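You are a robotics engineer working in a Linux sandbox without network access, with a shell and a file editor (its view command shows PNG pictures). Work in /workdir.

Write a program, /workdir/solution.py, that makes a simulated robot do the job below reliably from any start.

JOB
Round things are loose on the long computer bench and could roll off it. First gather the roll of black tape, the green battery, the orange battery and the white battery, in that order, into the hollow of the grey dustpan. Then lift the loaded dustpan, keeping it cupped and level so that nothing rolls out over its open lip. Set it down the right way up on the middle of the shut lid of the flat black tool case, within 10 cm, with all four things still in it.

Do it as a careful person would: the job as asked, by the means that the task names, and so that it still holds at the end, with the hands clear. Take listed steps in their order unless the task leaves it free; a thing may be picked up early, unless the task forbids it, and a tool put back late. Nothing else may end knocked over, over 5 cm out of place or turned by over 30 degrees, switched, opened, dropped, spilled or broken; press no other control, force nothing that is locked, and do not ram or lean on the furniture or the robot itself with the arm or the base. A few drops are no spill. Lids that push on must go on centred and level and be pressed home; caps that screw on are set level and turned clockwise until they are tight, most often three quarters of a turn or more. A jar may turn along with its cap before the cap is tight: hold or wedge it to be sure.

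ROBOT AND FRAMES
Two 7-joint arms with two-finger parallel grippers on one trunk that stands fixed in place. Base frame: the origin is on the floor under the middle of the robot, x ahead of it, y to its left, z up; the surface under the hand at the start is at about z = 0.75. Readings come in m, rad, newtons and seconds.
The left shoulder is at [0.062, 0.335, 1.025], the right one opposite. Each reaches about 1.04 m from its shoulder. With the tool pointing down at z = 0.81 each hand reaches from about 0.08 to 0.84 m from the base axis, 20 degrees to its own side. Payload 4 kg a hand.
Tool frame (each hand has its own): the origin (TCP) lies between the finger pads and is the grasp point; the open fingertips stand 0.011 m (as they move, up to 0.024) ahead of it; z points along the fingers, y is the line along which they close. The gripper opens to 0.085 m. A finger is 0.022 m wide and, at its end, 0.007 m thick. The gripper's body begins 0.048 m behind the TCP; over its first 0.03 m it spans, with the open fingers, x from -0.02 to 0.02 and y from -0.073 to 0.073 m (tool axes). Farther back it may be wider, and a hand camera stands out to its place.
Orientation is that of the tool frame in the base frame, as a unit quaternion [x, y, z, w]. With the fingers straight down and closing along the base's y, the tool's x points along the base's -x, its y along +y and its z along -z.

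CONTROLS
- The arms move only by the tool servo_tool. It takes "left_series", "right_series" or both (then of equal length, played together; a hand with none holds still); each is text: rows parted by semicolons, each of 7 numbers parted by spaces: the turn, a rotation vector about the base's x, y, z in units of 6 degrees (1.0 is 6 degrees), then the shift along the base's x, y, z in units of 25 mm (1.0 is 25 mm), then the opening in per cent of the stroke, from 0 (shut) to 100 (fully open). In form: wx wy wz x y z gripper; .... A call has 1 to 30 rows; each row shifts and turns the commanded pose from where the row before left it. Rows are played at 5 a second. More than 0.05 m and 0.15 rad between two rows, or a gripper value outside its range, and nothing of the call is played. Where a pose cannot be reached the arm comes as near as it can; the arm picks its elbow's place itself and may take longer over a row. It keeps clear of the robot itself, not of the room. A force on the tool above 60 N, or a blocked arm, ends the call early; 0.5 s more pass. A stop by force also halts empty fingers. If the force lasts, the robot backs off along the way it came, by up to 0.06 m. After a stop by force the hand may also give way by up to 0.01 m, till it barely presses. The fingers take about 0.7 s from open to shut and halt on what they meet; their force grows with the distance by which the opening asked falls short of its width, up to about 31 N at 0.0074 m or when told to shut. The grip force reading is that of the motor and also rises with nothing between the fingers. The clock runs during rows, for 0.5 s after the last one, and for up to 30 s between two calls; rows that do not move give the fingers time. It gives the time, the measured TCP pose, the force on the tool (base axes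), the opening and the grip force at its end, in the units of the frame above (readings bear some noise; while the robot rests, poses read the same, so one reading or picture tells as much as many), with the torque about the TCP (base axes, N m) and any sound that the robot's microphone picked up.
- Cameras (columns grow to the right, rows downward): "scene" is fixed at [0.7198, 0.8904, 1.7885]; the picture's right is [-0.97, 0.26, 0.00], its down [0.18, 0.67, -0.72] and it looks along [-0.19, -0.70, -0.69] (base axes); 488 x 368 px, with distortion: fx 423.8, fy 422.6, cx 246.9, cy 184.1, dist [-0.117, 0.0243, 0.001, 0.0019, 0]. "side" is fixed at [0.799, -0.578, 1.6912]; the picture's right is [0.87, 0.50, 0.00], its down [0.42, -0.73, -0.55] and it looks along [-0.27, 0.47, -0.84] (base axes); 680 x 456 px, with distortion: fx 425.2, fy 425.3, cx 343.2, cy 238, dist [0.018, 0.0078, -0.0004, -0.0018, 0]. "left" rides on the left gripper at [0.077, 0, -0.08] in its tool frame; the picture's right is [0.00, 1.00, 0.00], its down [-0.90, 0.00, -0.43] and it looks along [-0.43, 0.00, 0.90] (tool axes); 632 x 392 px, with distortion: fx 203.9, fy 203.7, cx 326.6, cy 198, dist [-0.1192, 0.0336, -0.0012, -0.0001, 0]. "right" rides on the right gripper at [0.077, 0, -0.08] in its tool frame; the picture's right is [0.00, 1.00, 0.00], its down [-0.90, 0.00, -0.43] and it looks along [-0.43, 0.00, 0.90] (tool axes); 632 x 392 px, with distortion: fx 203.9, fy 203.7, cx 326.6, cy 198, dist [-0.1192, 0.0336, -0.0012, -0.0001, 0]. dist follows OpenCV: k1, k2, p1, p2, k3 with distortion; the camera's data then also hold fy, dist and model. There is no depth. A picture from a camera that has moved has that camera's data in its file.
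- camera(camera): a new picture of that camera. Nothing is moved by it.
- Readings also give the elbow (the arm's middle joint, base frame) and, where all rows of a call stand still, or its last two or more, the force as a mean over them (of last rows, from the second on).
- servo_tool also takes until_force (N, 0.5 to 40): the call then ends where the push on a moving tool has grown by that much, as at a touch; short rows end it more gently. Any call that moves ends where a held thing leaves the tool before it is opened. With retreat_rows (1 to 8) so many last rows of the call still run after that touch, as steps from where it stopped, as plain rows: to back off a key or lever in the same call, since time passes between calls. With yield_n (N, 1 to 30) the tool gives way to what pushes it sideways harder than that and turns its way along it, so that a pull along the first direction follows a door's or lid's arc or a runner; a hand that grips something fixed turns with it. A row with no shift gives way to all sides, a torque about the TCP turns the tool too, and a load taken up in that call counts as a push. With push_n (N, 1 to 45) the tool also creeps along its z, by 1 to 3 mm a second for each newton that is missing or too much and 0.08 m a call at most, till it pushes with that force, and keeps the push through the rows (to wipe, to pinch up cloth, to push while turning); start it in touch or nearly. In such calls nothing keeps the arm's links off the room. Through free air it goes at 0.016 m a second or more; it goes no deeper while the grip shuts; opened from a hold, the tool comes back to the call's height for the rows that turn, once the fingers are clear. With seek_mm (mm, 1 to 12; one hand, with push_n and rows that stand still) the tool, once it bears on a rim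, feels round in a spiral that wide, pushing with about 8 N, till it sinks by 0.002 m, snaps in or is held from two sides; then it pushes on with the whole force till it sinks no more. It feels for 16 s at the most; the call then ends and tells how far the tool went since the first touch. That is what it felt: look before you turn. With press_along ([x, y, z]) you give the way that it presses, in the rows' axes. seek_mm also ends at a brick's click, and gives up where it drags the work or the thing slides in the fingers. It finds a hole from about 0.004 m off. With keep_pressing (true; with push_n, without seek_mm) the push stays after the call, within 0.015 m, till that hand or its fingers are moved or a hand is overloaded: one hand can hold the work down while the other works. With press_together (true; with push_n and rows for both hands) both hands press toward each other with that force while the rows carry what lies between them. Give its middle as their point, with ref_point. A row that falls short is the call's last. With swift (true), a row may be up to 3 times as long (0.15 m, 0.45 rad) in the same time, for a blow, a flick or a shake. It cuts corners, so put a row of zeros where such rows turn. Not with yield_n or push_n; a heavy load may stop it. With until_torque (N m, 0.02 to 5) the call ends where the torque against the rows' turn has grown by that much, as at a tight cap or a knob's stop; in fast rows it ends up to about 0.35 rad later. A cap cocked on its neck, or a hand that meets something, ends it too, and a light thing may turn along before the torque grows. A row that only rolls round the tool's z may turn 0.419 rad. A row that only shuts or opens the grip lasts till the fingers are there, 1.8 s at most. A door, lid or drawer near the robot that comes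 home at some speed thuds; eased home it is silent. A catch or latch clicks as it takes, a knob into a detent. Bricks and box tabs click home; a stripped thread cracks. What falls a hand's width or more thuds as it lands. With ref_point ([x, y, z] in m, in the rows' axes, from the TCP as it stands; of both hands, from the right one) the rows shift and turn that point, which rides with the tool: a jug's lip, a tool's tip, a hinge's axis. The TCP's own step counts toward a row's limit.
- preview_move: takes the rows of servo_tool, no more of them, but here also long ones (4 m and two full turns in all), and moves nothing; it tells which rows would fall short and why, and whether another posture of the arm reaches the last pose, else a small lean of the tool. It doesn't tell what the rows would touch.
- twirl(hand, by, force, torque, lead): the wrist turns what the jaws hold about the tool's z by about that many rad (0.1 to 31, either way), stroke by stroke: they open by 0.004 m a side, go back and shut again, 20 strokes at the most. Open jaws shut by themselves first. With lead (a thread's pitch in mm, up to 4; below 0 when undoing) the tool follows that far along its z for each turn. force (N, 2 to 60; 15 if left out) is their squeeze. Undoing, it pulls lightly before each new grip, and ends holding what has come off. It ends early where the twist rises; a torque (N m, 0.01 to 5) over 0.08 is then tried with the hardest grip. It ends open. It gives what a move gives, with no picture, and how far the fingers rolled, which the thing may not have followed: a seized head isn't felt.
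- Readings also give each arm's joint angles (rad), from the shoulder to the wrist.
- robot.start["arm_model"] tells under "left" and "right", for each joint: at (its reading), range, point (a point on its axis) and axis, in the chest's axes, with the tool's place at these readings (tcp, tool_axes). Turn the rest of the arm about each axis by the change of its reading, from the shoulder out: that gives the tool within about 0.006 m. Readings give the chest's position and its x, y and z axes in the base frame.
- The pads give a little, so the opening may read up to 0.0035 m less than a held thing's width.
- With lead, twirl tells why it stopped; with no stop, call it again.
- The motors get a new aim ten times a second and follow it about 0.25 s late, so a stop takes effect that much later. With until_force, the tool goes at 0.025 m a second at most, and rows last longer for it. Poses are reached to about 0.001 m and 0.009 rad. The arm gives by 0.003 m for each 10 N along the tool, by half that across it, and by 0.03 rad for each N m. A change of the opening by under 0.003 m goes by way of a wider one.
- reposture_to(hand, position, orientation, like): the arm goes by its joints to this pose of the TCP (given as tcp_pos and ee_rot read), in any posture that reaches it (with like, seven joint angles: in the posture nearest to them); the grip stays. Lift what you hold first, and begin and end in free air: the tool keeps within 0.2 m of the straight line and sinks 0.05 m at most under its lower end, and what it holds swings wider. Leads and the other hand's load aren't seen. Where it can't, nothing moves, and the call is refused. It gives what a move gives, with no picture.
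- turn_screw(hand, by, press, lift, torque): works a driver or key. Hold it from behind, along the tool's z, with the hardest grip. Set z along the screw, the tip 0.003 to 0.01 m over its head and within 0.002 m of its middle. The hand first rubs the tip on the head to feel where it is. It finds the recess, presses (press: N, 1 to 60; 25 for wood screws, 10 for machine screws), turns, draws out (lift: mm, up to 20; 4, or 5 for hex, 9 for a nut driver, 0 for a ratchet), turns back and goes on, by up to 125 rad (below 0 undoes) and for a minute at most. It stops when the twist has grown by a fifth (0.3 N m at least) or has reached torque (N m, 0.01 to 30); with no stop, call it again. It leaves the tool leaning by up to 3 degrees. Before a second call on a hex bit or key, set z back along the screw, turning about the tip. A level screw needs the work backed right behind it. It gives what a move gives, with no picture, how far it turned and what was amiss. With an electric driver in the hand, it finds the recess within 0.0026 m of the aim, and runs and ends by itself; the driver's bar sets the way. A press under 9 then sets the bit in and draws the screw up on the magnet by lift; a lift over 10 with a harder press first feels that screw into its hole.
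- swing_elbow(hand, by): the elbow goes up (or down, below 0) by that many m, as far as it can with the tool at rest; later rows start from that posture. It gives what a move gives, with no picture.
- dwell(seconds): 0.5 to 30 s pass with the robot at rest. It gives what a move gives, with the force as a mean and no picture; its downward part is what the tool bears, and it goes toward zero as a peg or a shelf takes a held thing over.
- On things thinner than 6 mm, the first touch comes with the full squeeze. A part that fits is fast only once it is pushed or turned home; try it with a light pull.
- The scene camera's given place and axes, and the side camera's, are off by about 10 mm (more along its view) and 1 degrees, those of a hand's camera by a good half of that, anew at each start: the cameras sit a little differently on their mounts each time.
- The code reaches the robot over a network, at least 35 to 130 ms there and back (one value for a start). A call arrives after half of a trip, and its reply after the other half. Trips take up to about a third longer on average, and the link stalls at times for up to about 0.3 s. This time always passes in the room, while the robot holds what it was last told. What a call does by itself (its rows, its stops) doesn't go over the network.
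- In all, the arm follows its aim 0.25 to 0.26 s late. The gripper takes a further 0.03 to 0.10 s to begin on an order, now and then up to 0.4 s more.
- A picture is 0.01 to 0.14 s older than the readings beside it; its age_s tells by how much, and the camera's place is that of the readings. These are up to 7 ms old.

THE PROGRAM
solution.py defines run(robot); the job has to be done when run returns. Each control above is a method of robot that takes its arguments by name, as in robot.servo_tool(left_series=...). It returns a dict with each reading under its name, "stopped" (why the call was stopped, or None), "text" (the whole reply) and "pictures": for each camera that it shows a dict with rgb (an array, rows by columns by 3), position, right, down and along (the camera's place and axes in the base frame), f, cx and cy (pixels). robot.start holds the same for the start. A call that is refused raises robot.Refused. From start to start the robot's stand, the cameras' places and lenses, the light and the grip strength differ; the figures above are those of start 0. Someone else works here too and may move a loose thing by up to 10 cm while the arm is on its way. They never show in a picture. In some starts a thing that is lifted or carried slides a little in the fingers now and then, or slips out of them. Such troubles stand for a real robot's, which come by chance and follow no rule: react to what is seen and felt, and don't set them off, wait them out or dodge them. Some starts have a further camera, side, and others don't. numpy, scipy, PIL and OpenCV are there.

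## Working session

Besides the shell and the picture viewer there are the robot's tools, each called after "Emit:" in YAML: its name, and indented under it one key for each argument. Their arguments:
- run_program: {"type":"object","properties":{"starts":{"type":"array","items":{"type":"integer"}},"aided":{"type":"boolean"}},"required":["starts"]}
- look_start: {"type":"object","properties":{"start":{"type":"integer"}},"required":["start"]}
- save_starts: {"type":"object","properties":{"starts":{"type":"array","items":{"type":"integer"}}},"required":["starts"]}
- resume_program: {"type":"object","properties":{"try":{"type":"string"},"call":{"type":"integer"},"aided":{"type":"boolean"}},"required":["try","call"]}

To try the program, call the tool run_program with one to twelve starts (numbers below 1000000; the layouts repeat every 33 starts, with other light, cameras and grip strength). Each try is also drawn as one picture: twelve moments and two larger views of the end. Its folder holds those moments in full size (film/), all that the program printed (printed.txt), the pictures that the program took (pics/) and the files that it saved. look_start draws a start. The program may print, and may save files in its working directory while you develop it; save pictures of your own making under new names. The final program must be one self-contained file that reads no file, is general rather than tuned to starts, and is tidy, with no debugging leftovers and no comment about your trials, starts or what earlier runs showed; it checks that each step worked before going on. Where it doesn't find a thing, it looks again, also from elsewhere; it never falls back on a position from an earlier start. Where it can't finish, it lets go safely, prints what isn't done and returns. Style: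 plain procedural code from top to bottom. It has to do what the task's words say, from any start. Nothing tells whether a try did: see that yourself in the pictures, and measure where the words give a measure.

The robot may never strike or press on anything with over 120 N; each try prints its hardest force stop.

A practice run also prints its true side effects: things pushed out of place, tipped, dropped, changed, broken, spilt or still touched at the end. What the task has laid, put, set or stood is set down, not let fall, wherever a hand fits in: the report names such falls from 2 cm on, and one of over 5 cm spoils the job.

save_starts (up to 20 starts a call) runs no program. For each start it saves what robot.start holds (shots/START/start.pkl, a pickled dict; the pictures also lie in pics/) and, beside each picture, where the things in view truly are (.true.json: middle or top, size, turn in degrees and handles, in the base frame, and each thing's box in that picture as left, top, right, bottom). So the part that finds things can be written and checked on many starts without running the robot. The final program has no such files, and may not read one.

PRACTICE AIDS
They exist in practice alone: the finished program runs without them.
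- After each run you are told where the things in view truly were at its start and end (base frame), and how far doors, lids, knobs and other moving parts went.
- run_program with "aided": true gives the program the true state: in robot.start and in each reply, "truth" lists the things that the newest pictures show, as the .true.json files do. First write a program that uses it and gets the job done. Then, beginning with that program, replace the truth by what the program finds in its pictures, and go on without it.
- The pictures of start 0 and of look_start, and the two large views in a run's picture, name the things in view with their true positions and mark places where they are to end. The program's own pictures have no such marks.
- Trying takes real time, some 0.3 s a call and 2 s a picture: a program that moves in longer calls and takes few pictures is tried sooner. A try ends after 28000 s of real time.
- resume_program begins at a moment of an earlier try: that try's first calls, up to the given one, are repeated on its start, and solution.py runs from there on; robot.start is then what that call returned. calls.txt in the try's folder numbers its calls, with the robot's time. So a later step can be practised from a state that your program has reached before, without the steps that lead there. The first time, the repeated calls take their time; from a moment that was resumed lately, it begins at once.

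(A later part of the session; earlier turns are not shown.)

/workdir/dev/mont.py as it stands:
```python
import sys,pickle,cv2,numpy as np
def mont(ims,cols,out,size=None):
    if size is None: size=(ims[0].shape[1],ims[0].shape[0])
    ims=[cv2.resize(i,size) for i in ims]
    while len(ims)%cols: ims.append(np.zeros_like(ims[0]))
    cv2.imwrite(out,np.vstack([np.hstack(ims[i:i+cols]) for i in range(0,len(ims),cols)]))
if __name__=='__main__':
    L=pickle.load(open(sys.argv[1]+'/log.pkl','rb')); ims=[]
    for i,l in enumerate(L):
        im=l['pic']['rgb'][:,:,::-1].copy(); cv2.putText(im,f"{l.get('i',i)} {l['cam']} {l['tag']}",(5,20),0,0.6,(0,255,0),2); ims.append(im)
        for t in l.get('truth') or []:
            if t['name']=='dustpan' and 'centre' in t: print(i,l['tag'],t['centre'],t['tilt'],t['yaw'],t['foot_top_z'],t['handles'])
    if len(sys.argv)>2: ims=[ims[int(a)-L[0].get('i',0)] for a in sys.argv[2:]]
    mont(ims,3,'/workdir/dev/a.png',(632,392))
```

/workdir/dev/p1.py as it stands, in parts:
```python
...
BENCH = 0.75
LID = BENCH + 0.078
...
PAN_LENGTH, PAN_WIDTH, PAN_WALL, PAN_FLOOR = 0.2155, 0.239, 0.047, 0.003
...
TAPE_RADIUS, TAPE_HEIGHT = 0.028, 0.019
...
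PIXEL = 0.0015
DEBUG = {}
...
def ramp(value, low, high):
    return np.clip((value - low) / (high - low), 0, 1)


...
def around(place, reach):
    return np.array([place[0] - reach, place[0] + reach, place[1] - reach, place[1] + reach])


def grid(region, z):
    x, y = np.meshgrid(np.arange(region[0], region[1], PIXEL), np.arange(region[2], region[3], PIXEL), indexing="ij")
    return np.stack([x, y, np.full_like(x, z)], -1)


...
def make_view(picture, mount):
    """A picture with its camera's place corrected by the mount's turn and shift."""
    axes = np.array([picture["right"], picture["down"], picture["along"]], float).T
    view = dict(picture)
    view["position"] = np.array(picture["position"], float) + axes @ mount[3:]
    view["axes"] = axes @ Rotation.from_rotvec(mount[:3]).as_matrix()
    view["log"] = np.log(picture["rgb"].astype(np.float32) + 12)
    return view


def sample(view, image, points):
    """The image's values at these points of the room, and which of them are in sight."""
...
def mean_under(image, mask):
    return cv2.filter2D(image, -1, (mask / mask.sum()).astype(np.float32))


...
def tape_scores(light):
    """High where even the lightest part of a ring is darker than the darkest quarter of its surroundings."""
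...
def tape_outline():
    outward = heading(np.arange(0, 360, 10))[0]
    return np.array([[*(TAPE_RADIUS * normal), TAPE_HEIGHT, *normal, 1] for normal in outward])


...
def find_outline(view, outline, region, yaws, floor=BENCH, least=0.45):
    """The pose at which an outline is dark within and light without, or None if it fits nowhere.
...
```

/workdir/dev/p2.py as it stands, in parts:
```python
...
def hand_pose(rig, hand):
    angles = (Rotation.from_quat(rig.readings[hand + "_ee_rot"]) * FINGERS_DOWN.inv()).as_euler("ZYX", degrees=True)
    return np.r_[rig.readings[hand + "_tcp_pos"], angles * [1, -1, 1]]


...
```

Emit:
run_program:
  starts: [35,37,38,39,40,41]
  aided: true

```text
start 35: the program ran to its end; ended at 209 s after 98 calls; force stops 0; side effects: none; picture: runs/013_start35/film.png
truly, at the start (base frame, m): insulating tape middle [0.43, 0.05, 0.759], turned -90.0 degrees; dustpan top [0.48, -0.341, 0.755], turned 0.0 degrees; green cell middle [0.406, -0.115, 0.757], turned -10.0 degrees; orange cell middle [0.521, -0.004, 0.757], turned -20.0 degrees; white cell middle [0.533, -0.112, 0.757], turned 30.0 degrees; dustpan middle [0.442, -0.341, 0.782], turned 0.0 degrees; tool case lid middle [0.792, 0.365, 0.811], turned to -0.0 degrees (shut 0.0, open 100.0); monitor middle [0.781, -0.352, 0.942], turned -95.0 degrees; cable plug middle [0.457, 0.158, 0.754], turned -55.0 degrees; thin data cable middle [0.531, 0.228, 0.752]; strap buckle middle [0.642, 0.238, 0.757], turned -66.0 degrees; red meter probe middle [0.679, 0.094, 0.757], turned 125.0 degrees; black meter probe middle [0.695, -0.204, 0.757], turned 145.0 degrees
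truly, at the end (base frame, m): insulating tape middle [0.38, 0.03, 0.76], turned -107.0 degrees; dustpan top [0.534, -0.296, 0.755], turned -11.0 degrees; green cell middle [0.445, -0.074, 0.757], turned 3.0 degrees; orange cell middle [0.6, -0.044, 0.757], turned 25.0 degrees; white cell middle [0.533, -0.112, 0.757], turned 30.0 degrees; dustpan middle [0.496, -0.289, 0.782], turned -11.0 degrees; tool case lid middle [0.792, 0.365, 0.811], turned to -0.0 degrees (shut 0.0, open 100.0); thin data cable middle [0.531, 0.228, 0.752]; cable plug middle [0.457, 0.158, 0.754], turned -55.0 degrees; strap buckle middle [0.642, 0.238, 0.757], turned -66.0 degrees; mouse middle [0.482, 0.451, 0.768], turned -78.0 degrees; red meter probe middle [0.679, 0.094, 0.757], turned 125.0 degrees; mouse cord middle [0.623, 0.489, 0.753]; blue card reader middle [0.78, 0.228, 0.77], turned -87.0 degrees; power bank middle [0.786, 0.143, 0.762], turned -85.0 degrees; black tool case middle [0.779, 0.364, 0.771], turned -87.0 degrees
truly, parts that move: tool case lid turns from 0 (shut) to 100 (open) degrees: -0 at the start, -0 to -0 on the way, -0 at the end; near yellow multimeter dial dial turns from 0 (shut) to 120 (open) degrees: 0 at the start, 0 to 0 on the way, 0 at the end; monitor power button slides from 0 (shut) to 3 (open) mm: -0 at the start, -0 to -0 on the way, -0 at the end; far yellow multimeter dial dial turns from 0 (shut) to 120 (open) degrees: 0 at the start, 0 to 0 on the way, 0 at the end
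Stopped: no arm reaches both the black tape and the dustpan.
Not done: the black tape is not known to be in the dustpan.
Not done: the green battery is not known to be in the dustpan.
Not done: the orange battery is not known to be in the dustpan.
Not done: the white battery is not known to be in the dustpan.
Not done: the dustpan is not on the middle of the tool case.

start 37: the program ran to its end; ended at 457 s after 234 calls; force stops 0; side effects: none; picture: runs/013_start37/film.png
truly, at the start (base frame, m): insulating tape middle [0.43, 0.1, 0.759], turned -90.0 degrees; dustpan top [0.48, -0.291, 0.755], turned 0.0 degrees; green cell middle [0.406, -0.065, 0.757], turned -10.0 degrees; orange cell middle [0.521, 0.046, 0.757], turned -20.0 degrees; white cell middle [0.533, -0.062, 0.757], turned 30.0 degrees; dustpan middle [0.442, -0.291, 0.782], turned 0.0 degrees; tool case lid middle [0.792, 0.415, 0.811], turned to -0.0 degrees (shut 0.0, open 100.0); cable plug middle [0.457, 0.208, 0.754], turned -55.0 degrees; thin data cable middle [0.531, 0.278, 0.752]; monitor middle [0.781, -0.302, 0.942], turned -95.0 degrees; strap buckle middle [0.642, 0.288, 0.757], turned -66.0 degrees; red meter probe middle [0.679, 0.144, 0.757], turned 125.0 degrees; black meter probe middle [0.695, -0.154, 0.757], turned 145.0 degrees; blue card reader middle [0.78, 0.278, 0.77], turned -87.0 degrees; mouse middle [0.482, 0.501, 0.768], turned -78.0 degrees; power bank middle [0.786, 0.193, 0.762], turned -85.0 degrees
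truly, at the end (base frame, m): insulating tape middle [0.764, 0.398, 0.841], turned -99.0 degrees; dustpan top [0.79, 0.417, 0.833], turned 0.0 degrees; green cell middle [0.766, 0.309, 0.839], turned 96.0 degrees; orange cell middle [0.761, 0.449, 0.839], turned -90.0 degrees; white cell middle [0.763, 0.434, 0.839], turned 91.0 degrees; dustpan middle [0.752, 0.417, 0.86], turned 0.0 degrees; tool case lid middle [0.792, 0.415, 0.811], turned to -0.0 degrees (shut 0.0, open 100.0); black tool case middle [0.779, 0.414, 0.771], turned -87.0 degrees; strap buckle middle [0.641, 0.313, 0.757], turned -65.0 degrees; mouse cord middle [0.623, 0.539, 0.753]; blue card reader middle [0.78, 0.278, 0.77], turned -87.0 degrees; mouse middle [0.482, 0.501, 0.768], turned -78.0 degrees; thin data cable middle [0.532, 0.279, 0.752]; power bank middle [0.786, 0.193, 0.762], turned -85.0 degrees; red meter probe middle [0.697, 0.149, 0.757], turned 111.0 degrees; rear black meter probe middle [0.883, 0.206, 0.757], turned 89.0 degrees
truly, parts that move: tool case lid turns from 0 (shut) to 100 (open) degrees: -0 at the start, -0 to -0 on the way, -0 at the end; monitor power button slides from 0 (shut) to 3 (open) mm: -0 at the start, -0 to -0 on the way, -0 at the end; near yellow multimeter dial dial turns from 0 (shut) to 120 (open) degrees: 0 at the start, 0 to 0 on the way, 0 at the end; far yellow multimeter dial dial turns from 0 (shut) to 120 (open) degrees: 0 at the start, 0 to 0 on the way, 0 at the end; big laptop lid turns from 0 (shut) to 135 (open) degrees: 113 at the start, 113 to 113 on the way, 113 at the end
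Done: the dustpan stands on the tool case with all four things in it.

start 38: the program ran to its end; ended at 449 s after 249 calls; force stops 0; side effects: none; picture: runs/013_start38/film.png
truly, at the start (base frame, m): insulating tape middle [0.43, 0.05, 0.759], turned -90.0 degrees; dustpan top [0.48, -0.34, 0.755], turned 0.0 degrees; green cell middle [0.406, -0.115, 0.757], turned -10.0 degrees; orange cell middle [0.521, -0.004, 0.757], turned -20.0 degrees; white cell middle [0.533, -0.112, 0.757], turned 30.0 degrees; dustpan middle [0.442, -0.341, 0.782], turned 0.0 degrees; tool case lid middle [0.792, 0.365, 0.811], turned to -0.0 degrees (shut 0.0, open 100.0); cable plug middle [0.456, 0.158, 0.754], turned -55.0 degrees; thin data cable middle [0.531, 0.228, 0.752]; strap buckle middle [0.642, 0.238, 0.757], turned -66.0 degrees; red meter probe middle [0.679, 0.094, 0.757], turned 125.0 degrees; monitor middle [0.781, -0.352, 0.942], turned -95.0 degrees; mouse middle [0.482, 0.451, 0.768], turned -78.0 degrees; red test lead middle [0.678, -0.077, 0.757]; black meter probe middle [0.695, -0.204, 0.757], turned 145.0 degrees
truly, at the end (base frame, m): insulating tape middle [0.768, 0.346, 0.841], turned -54.0 degrees; dustpan top [0.791, 0.36, 0.833], turned 0.0 degrees; green cell middle [0.765, 0.273, 0.839], turned 88.0 degrees; orange cell middle [0.765, 0.432, 0.839], turned -89.0 degrees; white cell middle [0.766, 0.411, 0.839], turned -90.0 degrees; dustpan middle [0.753, 0.36, 0.86], turned 0.0 degrees; tool case lid middle [0.792, 0.365, 0.811], turned to -0.0 degrees (shut 0.0, open 100.0); black tool case middle [0.779, 0.364, 0.771], turned -87.0 degrees; strap buckle middle [0.642, 0.238, 0.757], turned -66.0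 degrees; blue card reader middle [0.78, 0.228, 0.77], turned -87.0 degrees; mouse cord middle [0.623, 0.489, 0.753]; thin data cable middle [0.531, 0.228, 0.752]; mouse middle [0.482, 0.451, 0.768], turned -78.0 degrees; power bank middle [0.786, 0.144, 0.762], turned -85.0 degrees; red meter probe middle [0.678, 0.094, 0.757], turned 124.0 degrees; rear black meter probe middle [0.883, 0.156, 0.757], turned 89.0 degrees
truly, parts that move: tool case lid turns from 0 (shut) to 100 (open) degrees: -0 at the start, -0 to -0 on the way, -0 at the end; near yellow multimeter dial dial turns from 0 (shut) to 120 (open) degrees: 0 at the start, 0 to 0 on the way, 0 at the end; monitor power button slides from 0 (shut) to 3 (open) mm: -0 at the start, -0 to -0 on the way, -0 at the end; far yellow multimeter dial dial turns from 0 (shut) to 120 (open) degrees: 0 at the start, 0 to 0 on the way, 0 at the end
Done: the dustpan stands on the tool case with all four things in it.

start 39: the program ran to its end; ended at 484 s after 257 calls; force stops 0; side effects: none; picture: runs/013_start39/film.png
truly, at the start (base frame, m): insulating tape middle [0.43, 0.0, 0.759], turned -90.0 degrees; dustpan top [0.48, -0.391, 0.755], turned 0.0 degrees; green cell middle [0.406, -0.165, 0.757], turned -10.0 degrees; orange cell middle [0.521, -0.054, 0.757], turned -20.0 degrees; white cell middle [0.533, -0.162, 0.757], turned 30.0 degrees; dustpan middle [0.442, -0.391, 0.782], turned 0.0 degrees; tool case lid middle [0.792, 0.315, 0.811], turned to -0.0 degrees (shut 0.0, open 100.0); monitor middle [0.781, -0.402, 0.942], turned -95.0 degrees; cable plug middle [0.457, 0.108, 0.754], turned -55.0 degrees; thin data cable middle [0.531, 0.178, 0.752]; red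 meter probe middle [0.679, 0.044, 0.757], turned 125.0 degrees; strap buckle middle [0.642, 0.188, 0.757], turned -66.0 degrees; black meter probe middle [0.695, -0.254, 0.757], turned 145.0 degrees; red test lead middle [0.678, -0.127, 0.757]; near yellow multimeter dial dial middle [0.792, -0.073, 0.793], turned to 0.0 degrees (shut 0.0, open 120.0); power bank middle [0.786, 0.093, 0.762], turned -85.0 degrees
truly, at the end (base frame, m): insulating tape middle [0.765, 0.29, 0.841], turned -99.0 degrees; dustpan top [0.791, 0.31, 0.833], turned 0.0 degrees; green cell middle [0.766, 0.203, 0.839], turned 90.0 degrees; orange cell middle [0.768, 0.367, 0.839], turned 90.0 degrees; white cell middle [0.769, 0.331, 0.839], turned 88.0 degrees; dustpan middle [0.753, 0.31, 0.86], turned 0.0 degrees; tool case lid middle [0.792, 0.315, 0.811], turned to -0.0 degrees (shut 0.0, open 100.0); black tool case middle [0.779, 0.314, 0.771], turned -87.0 degrees; strap buckle middle [0.642, 0.188, 0.757], turned -66.0 degrees; blue card reader middle [0.78, 0.178, 0.77], turned -87.0 degrees; mouse cord middle [0.623, 0.439, 0.753]; thin data cable middle [0.531, 0.178, 0.752]; mouse middle [0.482, 0.401, 0.768], turned -78.0 degrees; power bank middle [0.786, 0.093, 0.762], turned -85.0 degrees; red meter probe middle [0.709, 0.049, 0.757], turned 104.0 degrees; rear black meter probe middle [0.883, 0.106, 0.757], turned 89.0 degrees
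truly, parts that move: tool case lid turns from 0 (shut) to 100 (open) degrees: -0 at the start, -0 to -0 on the way, -0 at the end; near yellow multimeter dial dial turns from 0 (shut) to 120 (open) degrees: 0 at the start, 0 to 0 on the way, 0 at the end; far yellow multimeter dial dial turns from 0 (shut) to 120 (open) degrees: 0 at the start, 0 to 0 on the way, 0 at the end; monitor power button slides from 0 (shut) to 3 (open) mm: -0 at the start, -0 to -0 on the way, -0 at the end; big laptop lid turns from 0 (shut) to 135 (open) degrees: 113 at the start, 113 to 113 on the way, 113 at the end
Done: the dustpan stands on the tool case with all four things in it.

start 40: the program ran to its end; ended at 449 s after 233 calls; force stops 0; side effects: none; picture: runs/013_start40/film.png
truly, at the start (base frame, m): insulating tape middle [0.43, 0.1, 0.759], turned -90.0 degrees; dustpan top [0.48, -0.291, 0.755], turned 0.0 degrees; green cell middle [0.406, -0.065, 0.757], turned -10.0 degrees; orange cell middle [0.521, 0.046, 0.757], turned -20.0 degrees; white cell middle [0.533, -0.062, 0.757], turned 30.0 degrees; dustpan middle [0.442, -0.291, 0.782], turned 0.0 degrees; tool case lid middle [0.792, 0.415, 0.811], turned to -0.0 degrees (shut 0.0, open 100.0); monitor middle [0.781, -0.302, 0.942], turned -95.0 degrees; cable plug middle [0.457, 0.208, 0.754], turned -55.0 degrees; thin data cable middle [0.531, 0.278, 0.752]; black meter probe middle [0.695, -0.154, 0.757], turned 145.0 degrees; red meter probe middle [0.679, 0.144, 0.757], turned 125.0 degrees; strap buckle middle [0.642, 0.288, 0.757], turned -66.0 degrees; red test lead middle [0.678, -0.027, 0.757]; monitor cord middle [0.86, -0.26, 0.864]; far yellow multimeter dial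 dial middle [0.805, -0.092, 0.793], turned to 0.0 degrees (shut 0.0, open 120.0)
truly, at the end (base frame, m): insulating tape middle [0.763, 0.403, 0.841], turned -105.0 degrees; dustpan top [0.788, 0.42, 0.833], turned 0.0 degrees; green cell middle [0.765, 0.309, 0.839], turned -91.0 degrees; orange cell middle [0.761, 0.453, 0.839], turned -91.0 degrees; white cell middle [0.762, 0.438, 0.838], turned 90.0 degrees; dustpan middle [0.751, 0.42, 0.86], turned 0.0 degrees; tool case lid middle [0.792, 0.415, 0.811], turned to -0.0 degrees (shut 0.0, open 100.0); black tool case middle [0.779, 0.414, 0.771], turned -87.0 degrees; strap buckle middle [0.665, 0.285, 0.757], turned -81.0 degrees; mouse cord middle [0.623, 0.539, 0.753]; blue card reader middle [0.78, 0.278, 0.77], turned -87.0 degrees; mouse middle [0.482, 0.501, 0.768], turned -78.0 degrees; thin data cable middle [0.532, 0.278, 0.752]; power bank middle [0.786, 0.193, 0.762], turned -85.0 degrees; red meter probe middle [0.708, 0.152, 0.757], turned 105.0 degrees; rear black meter probe middle [0.883, 0.206, 0.757], turned 89.0 degrees
truly, parts that move: tool case lid turns from 0 (shut) to 100 (open) degrees: -0 at the start, -0 to -0 on the way, -0 at the end; far yellow multimeter dial dial turns from 0 (shut) to 120 (open) degrees: 0 at the start, 0 to 0 on the way, 0 at the end; near yellow multimeter dial dial turns from 0 (shut) to 120 (open) degrees: 0 at the start, 0 to 0 on the way, 0 at the end; monitor power button slides from 0 (shut) to 3 (open) mm: -0 at the start, -0 to -0 on the way, -0 at the end; big laptop lid turns from 0 (shut) to 135 (open) degrees: 113 at the start, 113 to 113 on the way, 113 at the end
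Done: the dustpan stands on the tool case with all four things in it.

start 41: the program ran to its end; ended at 178 s after 90 calls; force stops 0; side effects: none; picture: runs/013_start41/film.png
truly, at the start (base frame, m): insulating tape middle [0.43, 0.05, 0.759], turned -90.0 degrees; dustpan top [0.48, -0.341, 0.755], turned 0.0 degrees; green cell middle [0.406, -0.115, 0.757], turned -10.0 degrees; orange cell middle [0.521, -0.004, 0.757], turned -20.0 degrees; white cell middle [0.533, -0.112, 0.757], turned 30.0 degrees; dustpan middle [0.442, -0.341, 0.782], turned 0.0 degrees; tool case lid middle [0.792, 0.365, 0.811], turned to -0.0 degrees (shut 0.0, open 100.0); cable plug middle [0.457, 0.158, 0.754], turned -55.0 degrees; thin data cable middle [0.531, 0.228, 0.752]; monitor middle [0.781, -0.352, 0.942], turned -95.0 degrees; red meter probe middle [0.679, 0.094, 0.757], turned 125.0 degrees; strap buckle middle [0.642, 0.238, 0.757], turned -66.0 degrees; red test lead middle [0.678, -0.077, 0.757]; power bank middle [0.786, 0.143, 0.762], turned -85.0 degrees; blue card reader middle [0.78, 0.228, 0.77], turned -87.0 degrees; near yellow multimeter dial dial middle [0.792, -0.023, 0.793], turned to 0.0 degrees (shut 0.0, open 120.0)
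truly, at the end (base frame, m): insulating tape middle [0.384, 0.04, 0.76], turned -100.0 degrees; dustpan top [0.5, -0.401, 0.755], turned -12.0 degrees; green cell middle [0.464, -0.175, 0.757], turned 47.0 degrees; orange cell middle [0.521, -0.004, 0.757], turned -20.0 degrees; white cell middle [0.488, -0.143, 0.757], turned 12.0 degrees; dustpan middle [0.463, -0.393, 0.782], turned -12.0 degrees; tool case lid middle [0.792, 0.365, 0.811], turned to -0.0 degrees (shut 0.0, open 100.0); cable plug middle [0.457, 0.158, 0.754], turned -55.0 degrees; red test lead middle [0.678, -0.077, 0.757]; red meter probe middle [0.679, 0.094, 0.757], turned 125.0 degrees; mouse middle [0.482, 0.451, 0.768], turned -78.0 degrees; thin data cable middle [0.531, 0.228, 0.752]; strap buckle middle [0.642, 0.238, 0.757], turned -66.0 degrees; near yellow multimeter dial dial middle [0.792, -0.023, 0.793], turned to 0.0 degrees (shut 0.0, open 120.0); mouse cord middle [0.623, 0.489, 0.753]; black meter probe middle [0.695, -0.204, 0.757], turned 145.0 degrees
truly, parts that move: tool case lid turns from 0 (shut) to 100 (open) degrees: -0 at the start, -0 to -0 on the way, -0 at the end; near yellow multimeter dial dial turns from 0 (shut) to 120 (open) degrees: 0 at the start, 0 to 0 on the way, 0 at the end; monitor power button slides from 0 (shut) to 3 (open) mm: -0 at the start, -0 to -0 on the way, -0 at the end; far yellow multimeter dial dial turns from 0 (shut) to 120 (open) degrees: 0 at the start, 0 to 0 on the way, 0 at the end
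Stopped: no arm reaches both the black tape and the dustpan.
Not done: the black tape is not known to be in the dustpan.
Not done: the green battery is not known to be in the dustpan.
Not done: the orange battery is not known to be in the dustpan.
Not done: the white battery is not known to be in the dustpan.
Not done: the dustpan is not on the middle of the tool case.
```

```bash
cd /workdir; for s in 35 41; do sed -n '/PLAN/,$p' runs/013_start$s/log.txt | grep -v "^[0-9]" | cut -c1-230; done; python3 dev/sum.py runs/013_start3[789] runs/013_start40 | grep -v -E "survey|MOVED|PLAN" | cut -c1-220; python3 dev/mont.py runs/013_start35 21 23 25 >/dev/null
```

```text
!!! PLAN {('carry_pan', 'do_job', 9): 1}
PIC 23 right overview<do_job<run<run<<module> pan [0.496, -0.289, 0.782] -11.0 tilt 0 [0.75, 0.814]
  outline pan [  0.452  -0.283 -11.1  ] 0.74 e [ 1.3 -2.6 -0.1] 
  things black 0.08 | green 0.74 [  0.443  -0.076 276.   ] e[-2. -2.] | orang 0.81 [  0.596  -0.045 294.   ] e[-4. -1.] | white 0.83 [  0.53   -0.114 300.   ] e[-3. -2.] |
PIC 24 right overview<do_job<run<run<<module> pan [0.496, -0.289, 0.782] -11.0 tilt 0 [0.75, 0.814]
  things black 0.01 | green 0.79 [  0.445  -0.074 270.   ] e[-0. -0.] | orang 0.82 [  0.596  -0.046 294.   ] e[-4. -2.] | white 0.89 [  0.53   -0.115 300.   ] e[-3. -3.] |
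PIC 25 right overview<do_job<run<run<<module> pan [0.496, -0.289, 0.782] -11.0 tilt 0 [0.75, 0.814]
  things black 0.29 | green 0.72 [  0.445  -0.077 270.   ] e[-0. -3.] | orang 0.71 [  0.598  -0.045 294.   ] e[-2. -1.] | white 0.75 [  0.532  -0.116 300.   ] e[-1. -4.] |
PIC 26 right overview<do_job<run<run<<module> pan [0.496, -0.289, 0.782] -11.0 tilt 0 [0.75, 0.814]
  things black 0.24 | green 0.73 [  0.443  -0.075 276.   ] e[-2. -1.] | orang 0.80 [  0.596  -0.045 294.   ] e[-4. -1.] | white 0.83 [  0.53   -0.114 300.   ] e[-3. -2.] |
PIC 27 left overview<do_job<run<run<<module> pan [0.496, -0.289, 0.782] -11.0 tilt 0 [0.75, 0.814]
  things black 0.76 [0.628 0.25  4.3  ] e[248. 220.] | green 0.66 [  0.446  -0.08  270.   ] e[ 1. -6.] | orang 0.59 [  0.601  -0.047 294.   ] e[ 1. -3.] | white 0.37 |
real 252
!!! PLAN {('carry_pan', 'do_job', 8): 1}
PIC 22 right overview<do_job<run<run<<module> pan [0.463, -0.393, 0.782] -12.0 tilt 0 [0.75, 0.814]
  outline pan [  0.418  -0.383 -12.15 ] 0.69 e [-0.2  0.  -0.1] 
  things black 0.25 | green 0.68 [  0.463  -0.175 318.   ] e[-1. -0.] | orang 0.76 [  0.523  -0.001 252.   ] e[2. 3.] | white 0.83 [  0.487  -0.142 282.   ] e[-1.  1.] |
PIC 23 right overview<do_job<run<run<<module> pan [0.463, -0.393, 0.782] -12.0 tilt 0 [0.75, 0.814]
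  things black 0.44 | green 0.84 [  0.463  -0.175 318.   ] e[-1.  0.] | orang 0.10 | white 0.83 [  0.488  -0.142 282.   ] e[0. 1.] |
PIC 24 right overview<do_job<run<run<<module> pan [0.463, -0.393, 0.782] -12.0 tilt 0 [0.75, 0.814]
  things black 0.66 [0.629 0.242 4.6  ] e[245. 202.] | green 0.70 [  0.463  -0.176 318.   ] e[-1. -1.] | orang 0.75 [  0.521  -0.003 246.   ] e[0. 1.] | white 0.79 [  0.487  -0.144 282.   ] e[-1. -1.] |
real 200
013_start37 {'overvi': 9, 'pick_u': 6, 'grip_p': 9, 'track_': 23, 'put_in': 4, 'find_c': 2, 'inspec': 4, 'case_s': 1} real 602
   min pan:overvi=0.19 black=0.79 green=0.71 orang=0.71 white=0.7 pan:grip_p=0.47 track=0.29 pan:put_in=0.78 case:find_c=0.4 pan:inspec=0.31 case:case_s=0.37
   holds [('18', [0.0, 0.6, -0.3]), ('48', [-10.2, 27.6, 6.7]), ('59', [0.1, 0.2, 1.1])]
   ! 25 green e-1. -5.
   ! !!! DROP ('carry_pan', 'do_job', 9) row 2 of 4 [ 0.429  0.093  0.824  0.369 24.349 -0.08 ]
   ! 350 l let_go [ 0.428 0.139 0.774 -0.274 24.821 0.178] False e [-0.2 -0.5 49.3 0.1 0. -0. ] F [0.0, 0.0, 0.3] M [0.0, 0.0, 0.05] w 0.0218 STOP stopped in row 3 (left hand): the force on the tool changed by as much as
   ! 49 pan:inspec None
   ! 50 pan:inspec None
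   ! 51 pan:inspec None
   ! 52 pan:overvi None
   ! 52 black e-1.  8.
   ! 52 green missed 0.01
   ! 52 orang e-2. 13.
   ! 52 white e-2. 13.
   ! 53 pan:overvi None
   ! 53 black missed 0.03
   ! 53 green missed 0.00
   ! 53 orang missed 0.10
   ! 53 white missed 0.34
   ! 54 pan:overvi propped 0.61
   ! 54 orang e-2.  6.
   ! 54 white e-2.  5.
   ! 56 pan:grip_p e[6.2, -3.3, -1.3]
   ! 57 pan:grip_p propped 0.69
   ! 58 pan:grip_p propped 0.54
013_start38 {'overvi': 7, 'pick_u': 8, 'grip_p': 9, 'track_': 25, 'put_in': 4, 'find_c': 1, 'case_s': 1, 'inspec': 1} real 581
   min pan:overvi=0.64 black=0.72 green=0.68 orang=0.72 white=0.7 pan:grip_p=0.16 track=0.15 pan:put_in=0.56 case:find_c=0.49 case:case_s=0.32 pan:inspec=0.82
   holds [('20', [0.1, -1.0, -0.3]), ('46', [-2.7, -7.7, 2.6]), ('47', [-7.8, -12.1, 4.3]), ('53', [0.1, 0.8, 0.1])]
   ! 19 pan:grip_p None
   ! 24 orang e0. 4.
   ! 203 r let_go [ 0.471 -0.406 0.774 -1.146 0.23 -0.112] False e [ 0. 0.1 13.3 0. 0. 0. ] F [-0.2, -0.7, 0.5] M [-0.01, 0.01, -0.02] w 0.0549 STOP stopped in row 2 (right hand): the force on the tool changed by as much
   ! 27 orang e0. 4.
   ! 30 orang e-1.  4.
   ! 39 pan:grip_p None
   ! !!! DROP ('carry_pan', 'do_job', 6) row 2 of 4 [ 0.43  -0.18   0.823 -0.231  8.375  0.017]
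   ! 368 r let_go [ 0.428 -0.179 0.774 -0.137 10.555 0.243] False e [ 0.5 -0.4 48.4 0. -0.6 -0. ] F [-1.0, 0.7, 0.3] M [0.05, 0.27, -0.08] w 0.0222 STOP stopped in row 3 (right hand): the force on the tool changed by as 
   ! 51 pan:grip_p e[4.4, -0.4, 0.0]
013_start39 {'overvi': 9, 'pick_u': 6, 'grip_p': 12, 'track_': 28, 'put_in': 4, 'find_c': 2, 'inspec': 4, 'case_s': 1} real 634
   min pan:overvi=0.64 black=0.59 green=0.7 orang=0.74 white=0.77 pan:grip_p=0.18 track=0.2 pan:put_in=0.76 case:find_c=0.5 pan:inspec=0.31 case:case_s=0.33
   holds [('19', [-0.1, 0.6, -0.6]), ('57', [-16.5, 38.4, 6.2]), ('66', [0.0, 0.2, 0.5])]
   ! 15 green e 0. -5.
   ! 18 pan:grip_p None
   ! 25 black e-0. -4.
   ! 26 green e 1. -4.
   ! 28 green e-1. -4.
   ! 29 orang e 1. -4.
   ! 31 black e-0. -4.
   ! 31 green e-1. -4.
   ! 32 white e 1. -4.
   ! 34 white e-2. -5.
   ! 37 pan:grip_p None
   ! !!! DROP ('carry_pan', 'do_job', 9) row 2 of 4 [ 0.426 -0.081  0.824 -0.272 24.125  0.175]
   ! 398 l let_go [ 0.427 -0.04 0.774 -0.148 23.765 0.148] False e [ 0. 0.1 50.8 -0.2 -0.1 0.1] F [0.4, 0.3, 0.8] M [0.05, 0.02, -0.1] w 0.0226 STOP stopped in row 3 (left hand): the force on the tool changed by as much 
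   ! 58 pan:inspec None
   ! 59 pan:inspec None
   ! 60 pan:inspec None
   ! 64 pan:grip_p e[4.9, -0.7, -0.5]
013_start40 {'overvi': 9, 'pick_u': 6, 'grip_p': 9, 'track_': 20, 'put_in': 4, 'find_c': 2, 'case_s': 2, 'inspec': 4} real 582
   min pan:overvi=0.62 black=0.76 green=0.72 orang=0.75 white=0.7 pan:grip_p=0.34 track=0.53 pan:put_in=0.78 case:find_c=0.4 case:case_s=0.39 pan:inspec=0.3
   holds [('18', [-0.2, 0.1, -0.4])]
   ! 123 r carry_pan [ 0.393 -0.253 0.819 -3.907 7.609 0. ] False e [-0.2 -5.8 0.5 1.1 0.5 0.1] F [2.3, -1.2, -1.7] M [0.07, 0.33, 0.18] w 0.0218 STOP stopped in row 4 (right hand): the force on the tool changed by as mu
   ! 124 r let_go [ 0.393 -0.259 0.774 -2.764 8.145 0.082] False e [ 0.3 -0.1 37.1 -0.7 -0.4 0.3] F [1.3, -0.2, -2.5] M [0.05, 0.27, 0.01] w 0.0218 STOP stopped in row 4 (right hand): the force on the tool changed by as 
   ! !!! DROP ('carry_pan', 'do_job', 10) row 2 of 7 [ 0.428  0.14   0.825  0.026 24.237 -0.123]
   ! 47 pan:inspec None
   ! 48 pan:inspec None
   ! 49 pan:inspec None
   ! 50 pan:overvi propped 0.62
   ! 50 black e 0. 10.
   ! 50 green missed 0.00
   ! 50 orang e-1. 16.
   ! 50 white e-1. 15.
   ! 51 black missed 0.02
   ! 51 green missed 0.01
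   ! 51 orang missed 0.07
   ! 51 white missed 0.31
   ! 52 black e0. 5.
   ! 52 orang e-1.  8.
   ! 52 white e-2.  8.
   ! 54 pan:grip_p e[9.0, 4.8, -1.7]
   ! 55 pan:grip_p propped 0.7
   ! 56 pan:grip_p None
```

```bash
cd /workdir && cat > dev/t21.py <<'EOF'
import sys,pickle,time,glob; sys.path.insert(0,'dev')
exec(open('dev/p1.py').read()); exec(open('dev/p2.py').read())
from mont import mont
ims=[]
for run,i,c in (('013_start35',23,(0.38,0.03)),('013_start35',25,(0.38,0.03)),('013_start35',27,(0.38,0.03)),('013_start41',22,(0.38,0.04)),('013_start41',24,(0.38,0.04)),('013_start35',27,(0.63,0.25)),('013_start41',24,(0.63,0.25)),('013_start41',23,(0.45,-0.6))):
    l=[l for l in pickle.load(open(f'runs/{run}/log.pkl','rb')) if l['i']==i][0]; view=make_view(l['pic'],l['mount'])
    points=grid(around(c,0.09),BENCH+0.008); im,seen=sample(view,l['pic']['rgb'],points); im[~seen]//=2; ims.append(im[::-1,::-1,::-1].copy())
mont(ims,4,'dev/a.png',(400,400))
EOF
python3 dev/t21.py
```

```text
(no output)
```

View /workdir/dev/a.png

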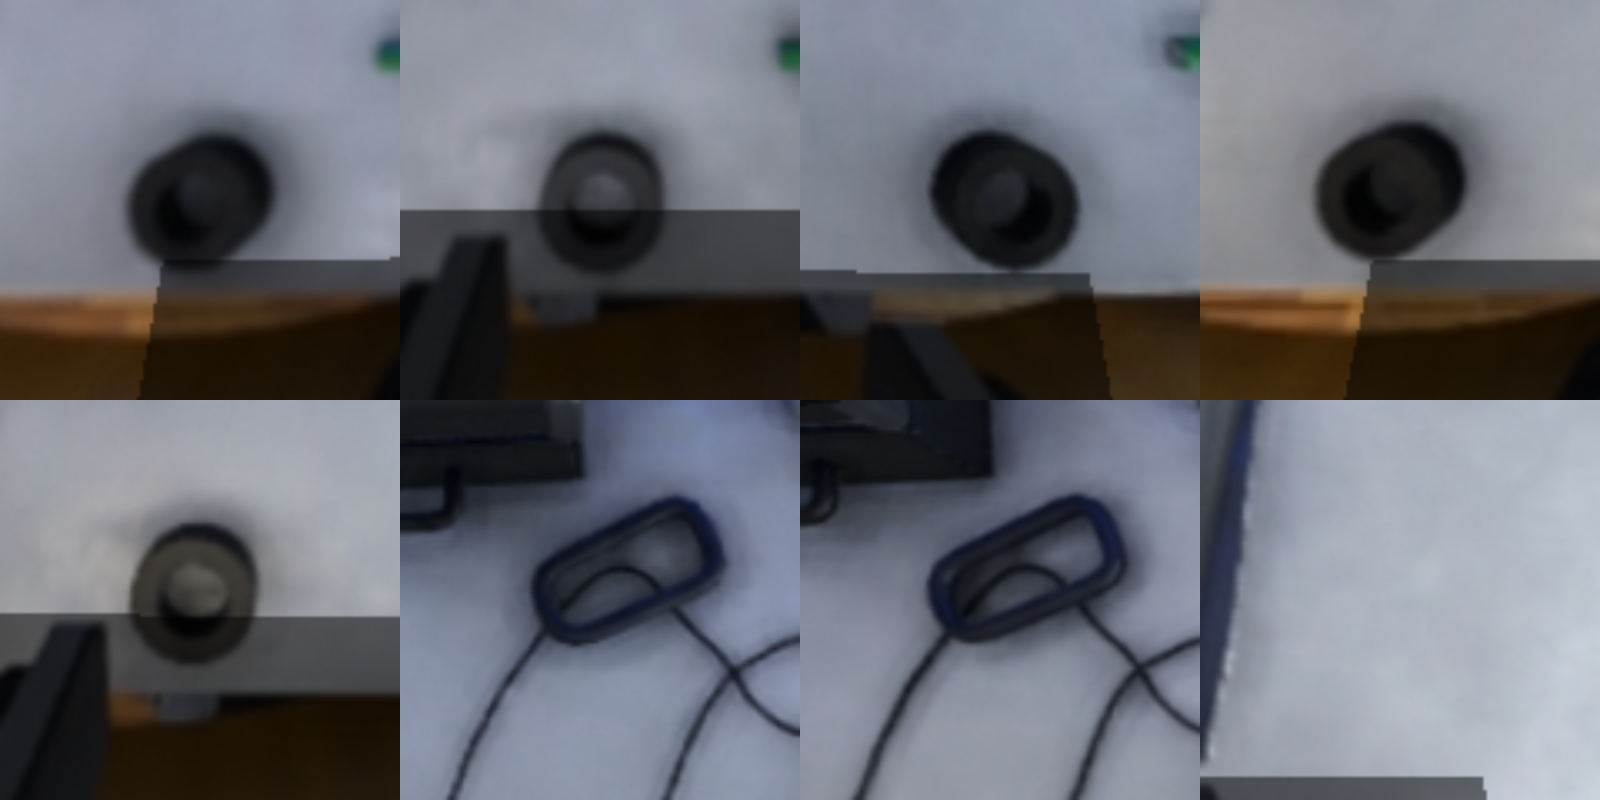

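```bash
cd /workdir && cat > dev/t22.py <<'EOF'
import sys,pickle,time,glob; sys.path.insert(0,'dev')
exec(open('dev/p1.py').read()); exec(open('dev/p2.py').read())
np.set_printoptions(precision=2,suppress=True,linewidth=200)
x,y=np.meshgrid(*[np.arange(-29,30)*PIXEL]*2,indexing='ij'); radius=np.hypot(x,y); sector=np.floor(np.arctan2(y,x)*4/np.pi)%8
O=tape_outline(); R=[]
def edges(view,pose,floor,off):
    grey=cv2.GaussianBlur(view["log"][..., :2].mean(2),(0,0),0.7); places=pose[:2]+O[:,:2]; n=O[:,3:5]
    h=floor+np.where(((view['position'][:2]-places)*n).sum(1)>0,0,TAPE_HEIGHT)
    a,s=sample(view,grey,np.c_[places-n*off,h][None]); b,_=sample(view,grey,np.c_[places+n*off,h][None]); return (b-a)[0]
for f in sorted(glob.glob('runs/0[01][023489]_*/log.pkl')):
    if f[5:8] in('002','003','004') or '012_start34' in f: continue
    L=pickle.load(open(f,'rb'))
    for i,l in enumerate(L):
        i=l.get('i',i)
        if not l['tag'].startswith(('pick_up','overview','check','inspect')): continue
        t=[t for t in l['truth'] or [] if t['name']=='insulating tape' and 'centre' in t]; t=t[0] if t else None
        pose=hand_pose(SimpleNamespace(readings=l['state']),l['cam']); view=make_view(l['pic'],l['mount']); yy=pose[1]
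        region,floor={'p':(around(pose,0.07),BENCH),'o':(np.array([0.346,0.7,yy-.35,yy+.4]),BENCH),'c':(around((0.79,yy),0.12),LID+PAN_FLOOR),'i':(around((0.79,yy),0.12),LID+PAN_FLOOR)}[l['tag'][0]]
        points=grid(region+40*PIXEL*np.array([-1,1,-1,1]),floor+0.008); image,seen=sample(view,view['log'],points)
        coarse=np.clip(image[::3,::3]*72-178,0,255).astype(np.uint8); ground=(cv2.medianBlur(coarse,25).astype(np.float32)+178.5)/72
        ground=cv2.resize(cv2.GaussianBlur(ground,(0,0),1.5),image.shape[1::-1]); rel=(image-ground).mean(2)
        ok=cv2.erode(seen.astype(np.uint8),cv2.getStructuringElement(cv2.MORPH_ELLIPSE,(41,41)))
        dark=(ramp(-rel,0.15,0.45)*seen).astype(np.float32); ring=(radius>0.017)&(radius<0.027)
        old=np.min([mean_under(dark,ring&(sector==k)) for k in range(8)],0)-1.2*mean_under(dark,(radius>0.031)&(radius<0.043))
        new=tape_scores(image.mean(2))[0][0]
        old,new=[np.where(ok,s,-1)[40:-40,40:-40] for s in (old,new)]; P=points[40:-40,40:-40]; s=np.maximum(old,new).copy()
        for _ in range(4):
            k=np.unravel_index(s.argmax(),s.shape)
            if s[k]<0.2: break
            near=np.linalg.norm(P[...,:2]-P[k][:2],axis=2); q=find_outline(view,O,around(P[k],0.005),(0,0),floor,least=-1)
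            d=np.linalg.norm(P[k][:2]-t['centre'][:2]) if t else 9
            R.append(dict(true=d<0.02,where=f'{f[5:-8]}:{i}',p=P[k][:2],old=old[near<0.005].max(),new=new[near<0.005].max(),outl=DEBUG['outline'],e15=edges(view,q,floor,0.0015),e25=edges(view,q,floor,0.0025)))
            s[near<0.03]=-1
pickle.dump(R,open('/tmp/R.pkl','wb')); print(len(R),sum(r['true'] for r in R))
EOF
time python3 dev/t22.py; cat > dev/t23.py <<'EOF'
import pickle,numpy as np
np.set_printoptions(precision=2,suppress=True,linewidth=200)
R=pickle.load(open('/tmp/R.pkl','rb'))
F={'old':lambda r:r['old'],'new':lambda r:r['new'],'outl':lambda r:r['outl']}
for e in('e15','e25'):
    for sc in(0.03,0.06,0.12): F[f'{e}t{sc}']=lambda r,e=e,sc=sc:np.tanh(r[e]/sc).mean()
    for q in(10,20,30): F[f'{e}q{q}']=lambda r,e=e,q=q:np.percentile(r[e],q)
    F[e+'rel']=lambda r,e=e:r[e].mean()/np.sqrt((r[e]**2).mean())
F['min']=lambda r:min(r['old'],r['new']); F['sum']=lambda r:(r['old']+r['new'])/2
for n,f in F.items():
    T=sorted([(f(r),r['where']) for r in R if r['true']]); N=sorted([(f(r),r['where'],r['p']) for r in R if not r['true']],key=lambda q:-q[0])
    print(n.ljust(9),'true',np.array([t[0] for t in T[:4]]),T[0][1],'false',np.array([t[0] for t in N[:4]]),N[0][1],N[0][2])
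EOF
python3 dev/t23.py
```

```text
753 222
old       true [0.56 0.58 0.58 0.61] 010_start28:45 false [0.53 0.51 0.49 0.45] 013_start35:27 [0.65 0.22]
new       true [0.56 0.57 0.67 0.7 ] 013_start35:23 false [0.7  0.56 0.54 0.44] 013_start35:27 [0.64 0.25]
outl      true [0.51 0.52 0.53 0.54] 013_start39:47 false [0.54 0.52 0.49 0.46] 013_start35:27 [0.51 0.45]
e15t0.03  true [0.67 0.83 0.84 0.86] 009_start27:43 false [0.9  0.87 0.79 0.73] 013_start35:27 [0.51 0.45]
e15t0.06  true [0.68 0.82 0.84 0.85] 009_start27:43 false [0.87 0.84 0.7  0.67] 013_start35:27 [0.51 0.45]
e15t0.12  true [0.67 0.79 0.8  0.82] 009_start27:43 false [0.78 0.78 0.62 0.6 ] 010_start28:49 [0.5  0.45]
e15q10    true [-0.02  0.02  0.04  0.06] 009_start27:43 false [0.05 0.04 0.02 0.01] 013_start35:27 [0.51 0.45]
e15q20    true [0.02 0.1  0.11 0.11] 009_start27:43 false [0.11 0.08 0.06 0.03] 010_start28:49 [0.5  0.45]
e15q30    true [0.1  0.17 0.17 0.18] 009_start27:43 false [0.12 0.11 0.08 0.07] 010_start28:49 [0.5  0.45]
e15rel    true [0.78 0.83 0.83 0.85] 009_start27:43 false [0.79 0.78 0.72 0.71] 010_start28:49 [0.5  0.45]
e25t0.03  true [0.84 0.87 0.87 0.88] 012_start36:73 false [0.94 0.89 0.85 0.8 ] 013_start35:27 [0.51 0.45]
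e25t0.06  true [0.83 0.85 0.87 0.88] 009_start27:43 false [0.91 0.88 0.78 0.75] 013_start35:27 [0.51 0.45]
e25t0.12  true [0.77 0.83 0.85 0.86] 009_start27:43 false [0.85 0.85 0.68 0.68] 013_start35:27 [0.51 0.45]
e25q10    true [0.03 0.05 0.07 0.07] 009_start27:43 false [0.08 0.07 0.03 0.02] 010_start28:49 [0.5  0.45]
e25q20    true [0.06 0.14 0.15 0.18] 009_start27:43 false [0.19 0.14 0.1  0.06] 010_start28:49 [0.5  0.45]
e25q30    true [0.13 0.24 0.24 0.26] 009_start27:43 false [0.21 0.2  0.14 0.13] 010_start28:49 [0.5  0.45]
e25rel    true [0.8  0.85 0.85 0.85] 009_start27:43 false [0.81 0.8  0.73 0.73] 010_start28:49 [0.5  0.45]
min       true [0.56 0.56 0.57 0.58] 010_start28:45 false [0.53 0.41 0.4  0.4 ] 013_start35:27 [0.65 0.22]
sum       true [0.63 0.65 0.67 0.7 ] 013_start39:47 false [0.54 0.54 0.48 0.46] 013_start35:27 [0.65 0.22]
real	1m28.274s
user	1m26.089s
sys	0m1.634s
```

```bash
cd /workdir && python3 - <<'EOF'
s=open('dev/t22.py').read()
s=s.replace("new=tape_scores(image.mean(2))[0][0]","""light=image.mean(2); by=radius-TAPE_RADIUS
        rg,ou=(np.sort([mean_under(light,(a<by)&(by<b)&(sector==k)) for k in range(8)],0) for a,b in ((-0.011,-0.001),(0.003,0.012)))
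        V={n:np.where(ok,np.tanh((o-rg[-1])/0.2),-1)[40:-40,40:-40] for n,o in dict(n02=ou[:2].mean(0),n13=ou[1:3].mean(0),n2=ou[2],n04=ou[:4].mean(0),n03=ou[:3].mean(0)).items()}
        new=np.tanh((ou[2]-rg[-1])/0.2)""")
s=s.replace("R.append(dict(true","R.append(dict(**{n:v[near<0.005].max() for n,v in V.items()},true")
open('dev/t22.py','w').write(s)
EOF
python3 dev/t22.py; cat > dev/t23.py <<'EOF'
import pickle,numpy as np
np.set_printoptions(precision=2,suppress=True,linewidth=200)
R=pickle.load(open('/tmp/R.pkl','rb'))
for r in R: r['o']=np.tanh(r['e15']/0.12).mean()
K=('old','n02','n03','n04','n13','n2','outl','o'); print(K)
show=lambda r: print(r['where'].ljust(16),r['p'],np.array([r[k] for k in K]))
T=[r for r in R if r['true']]; N=[r for r in R if not r['true']]
for k in ('n03','o'):
    print('true by',k); [show(r) for r in sorted(T,key=lambda r:r[k])[:5]]
for k in ('n03','n13','o'):
    print('false by',k); [show(r) for r in sorted(N,key=lambda r:-r[k])[:8]]
EOF
python3 dev/t23.py
```

```text
901 222
('old', 'n02', 'n03', 'n04', 'n13', 'n2', 'outl', 'o')
true by n03
013_start40:50   [0.51 0.14] [0.57 0.74 0.79 0.84 0.9  0.95 0.84 0.98]
013_start38:33   [ 0.47 -0.41] [0.73 0.75 0.79 0.83 0.85 0.91 0.56 0.87]
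013_start39:47   [ 0.46 -0.2 ] [0.7  0.57 0.81 0.89 0.91 0.98 0.51 0.85]
009_start21:26   [ 0.46 -0.41] [0.8  0.74 0.82 0.87 0.87 0.94 0.57 0.94]
009_start18:21   [ 0.45 -0.41] [0.83 0.74 0.82 0.86 0.9  0.92 0.58 0.91]
true by o
009_start27:43   [0.77 0.34] [0.76 0.84 0.91 0.95 0.96 0.99 0.53 0.66]
012_start36:73   [0.77 0.29] [0.78 0.88 0.92 0.95 0.95 0.99 0.59 0.79]
008_start13:44   [0.77 0.39] [0.8  0.89 0.94 0.97 0.97 0.99 0.58 0.79]
009_start18:52   [0.77 0.29] [0.81 0.94 0.96 0.98 0.98 0.99 0.62 0.83]
008_start14:44   [0.77 0.34] [0.76 0.9  0.92 0.94 0.95 0.98 0.61 0.83]
false by n03
013_start35:27   [0.64 0.25] [0.38 0.7  0.78 0.88 0.85 0.89 0.4  0.58]
013_start41:24   [0.64 0.25] [0.41 0.54 0.69 0.87 0.8  0.88 0.42 0.53]
013_start35:27   [0.65 0.22] [0.53 0.56 0.69 0.88 0.82 0.88 0.46 0.62]
013_start35:27   [0.5  0.46] [0.38 0.32 0.64 0.88 0.86 0.96 0.54 0.77]
013_start41:24   [0.64 0.22] [0.48 0.38 0.62 0.86 0.86 0.95 0.33 0.42]
013_start41:23   [ 0.47 -0.18] [0.17 0.44 0.54 0.62 0.69 0.72 0.17 0.37]
008_start16:43   [0.67 0.31] [0.25 0.33 0.53 0.76 0.76 0.8  0.43 0.49]
012_start36:56   [ 0.63 -0.16] [ 0.45 -0.35  0.51  0.83  0.86  0.98  0.33  0.47]
false by n13
013_start39:61   [0.64 0.17] [ 0.38 -0.1   0.37  0.73  0.88  0.97  0.4   0.55]
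008_start15:21   [0.64 0.17] [ 0.37 -0.1   0.43  0.78  0.87  0.96  0.29  0.43]
009_start18:18   [0.65 0.17] [0.35 0.04 0.49 0.82 0.86 0.94 0.28 0.43]
013_start35:27   [0.5  0.46] [0.38 0.32 0.64 0.88 0.86 0.96 0.54 0.77]
012_start36:56   [ 0.63 -0.16] [ 0.45 -0.35  0.51  0.83  0.86  0.98  0.33  0.47]
013_start41:24   [0.64 0.22] [0.48 0.38 0.62 0.86 0.86 0.95 0.33 0.42]
013_start35:27   [0.64 0.25] [0.38 0.7  0.78 0.88 0.85 0.89 0.4  0.58]
013_start39:31   [0.64 0.17] [ 0.3  -0.16  0.24  0.69  0.83  0.97  0.28  0.4 ]
false by o
010_start28:49   [0.5  0.46] [ 0.37 -0.3   0.1   0.63  0.65  0.92  0.52  0.78]
013_start35:27   [0.5  0.46] [0.38 0.32 0.64 0.88 0.86 0.96 0.54 0.77]
012_start36:54   [0.86 0.14] [ 0.09 -0.35 -0.17  0.16  0.08  0.2   0.4   0.72]
013_start40:48   [0.86 0.24] [ 0.17 -0.13  0.02  0.3   0.2   0.29  0.4   0.68]
013_start39:59   [0.86 0.14] [ 0.19 -0.21 -0.08  0.24  0.14  0.22  0.38  0.67]
009_start24:44   [0.73 0.46] [-0.04 -0.07  0.24  0.62  0.51  0.75  0.38  0.63]
013_start35:27   [0.65 0.22] [0.53 0.56 0.69 0.88 0.82 0.88 0.46 0.62]
013_start35:25   [0.63 0.25] [0.31 0.27 0.36 0.69 0.56 0.61 0.41 0.6 ]
```

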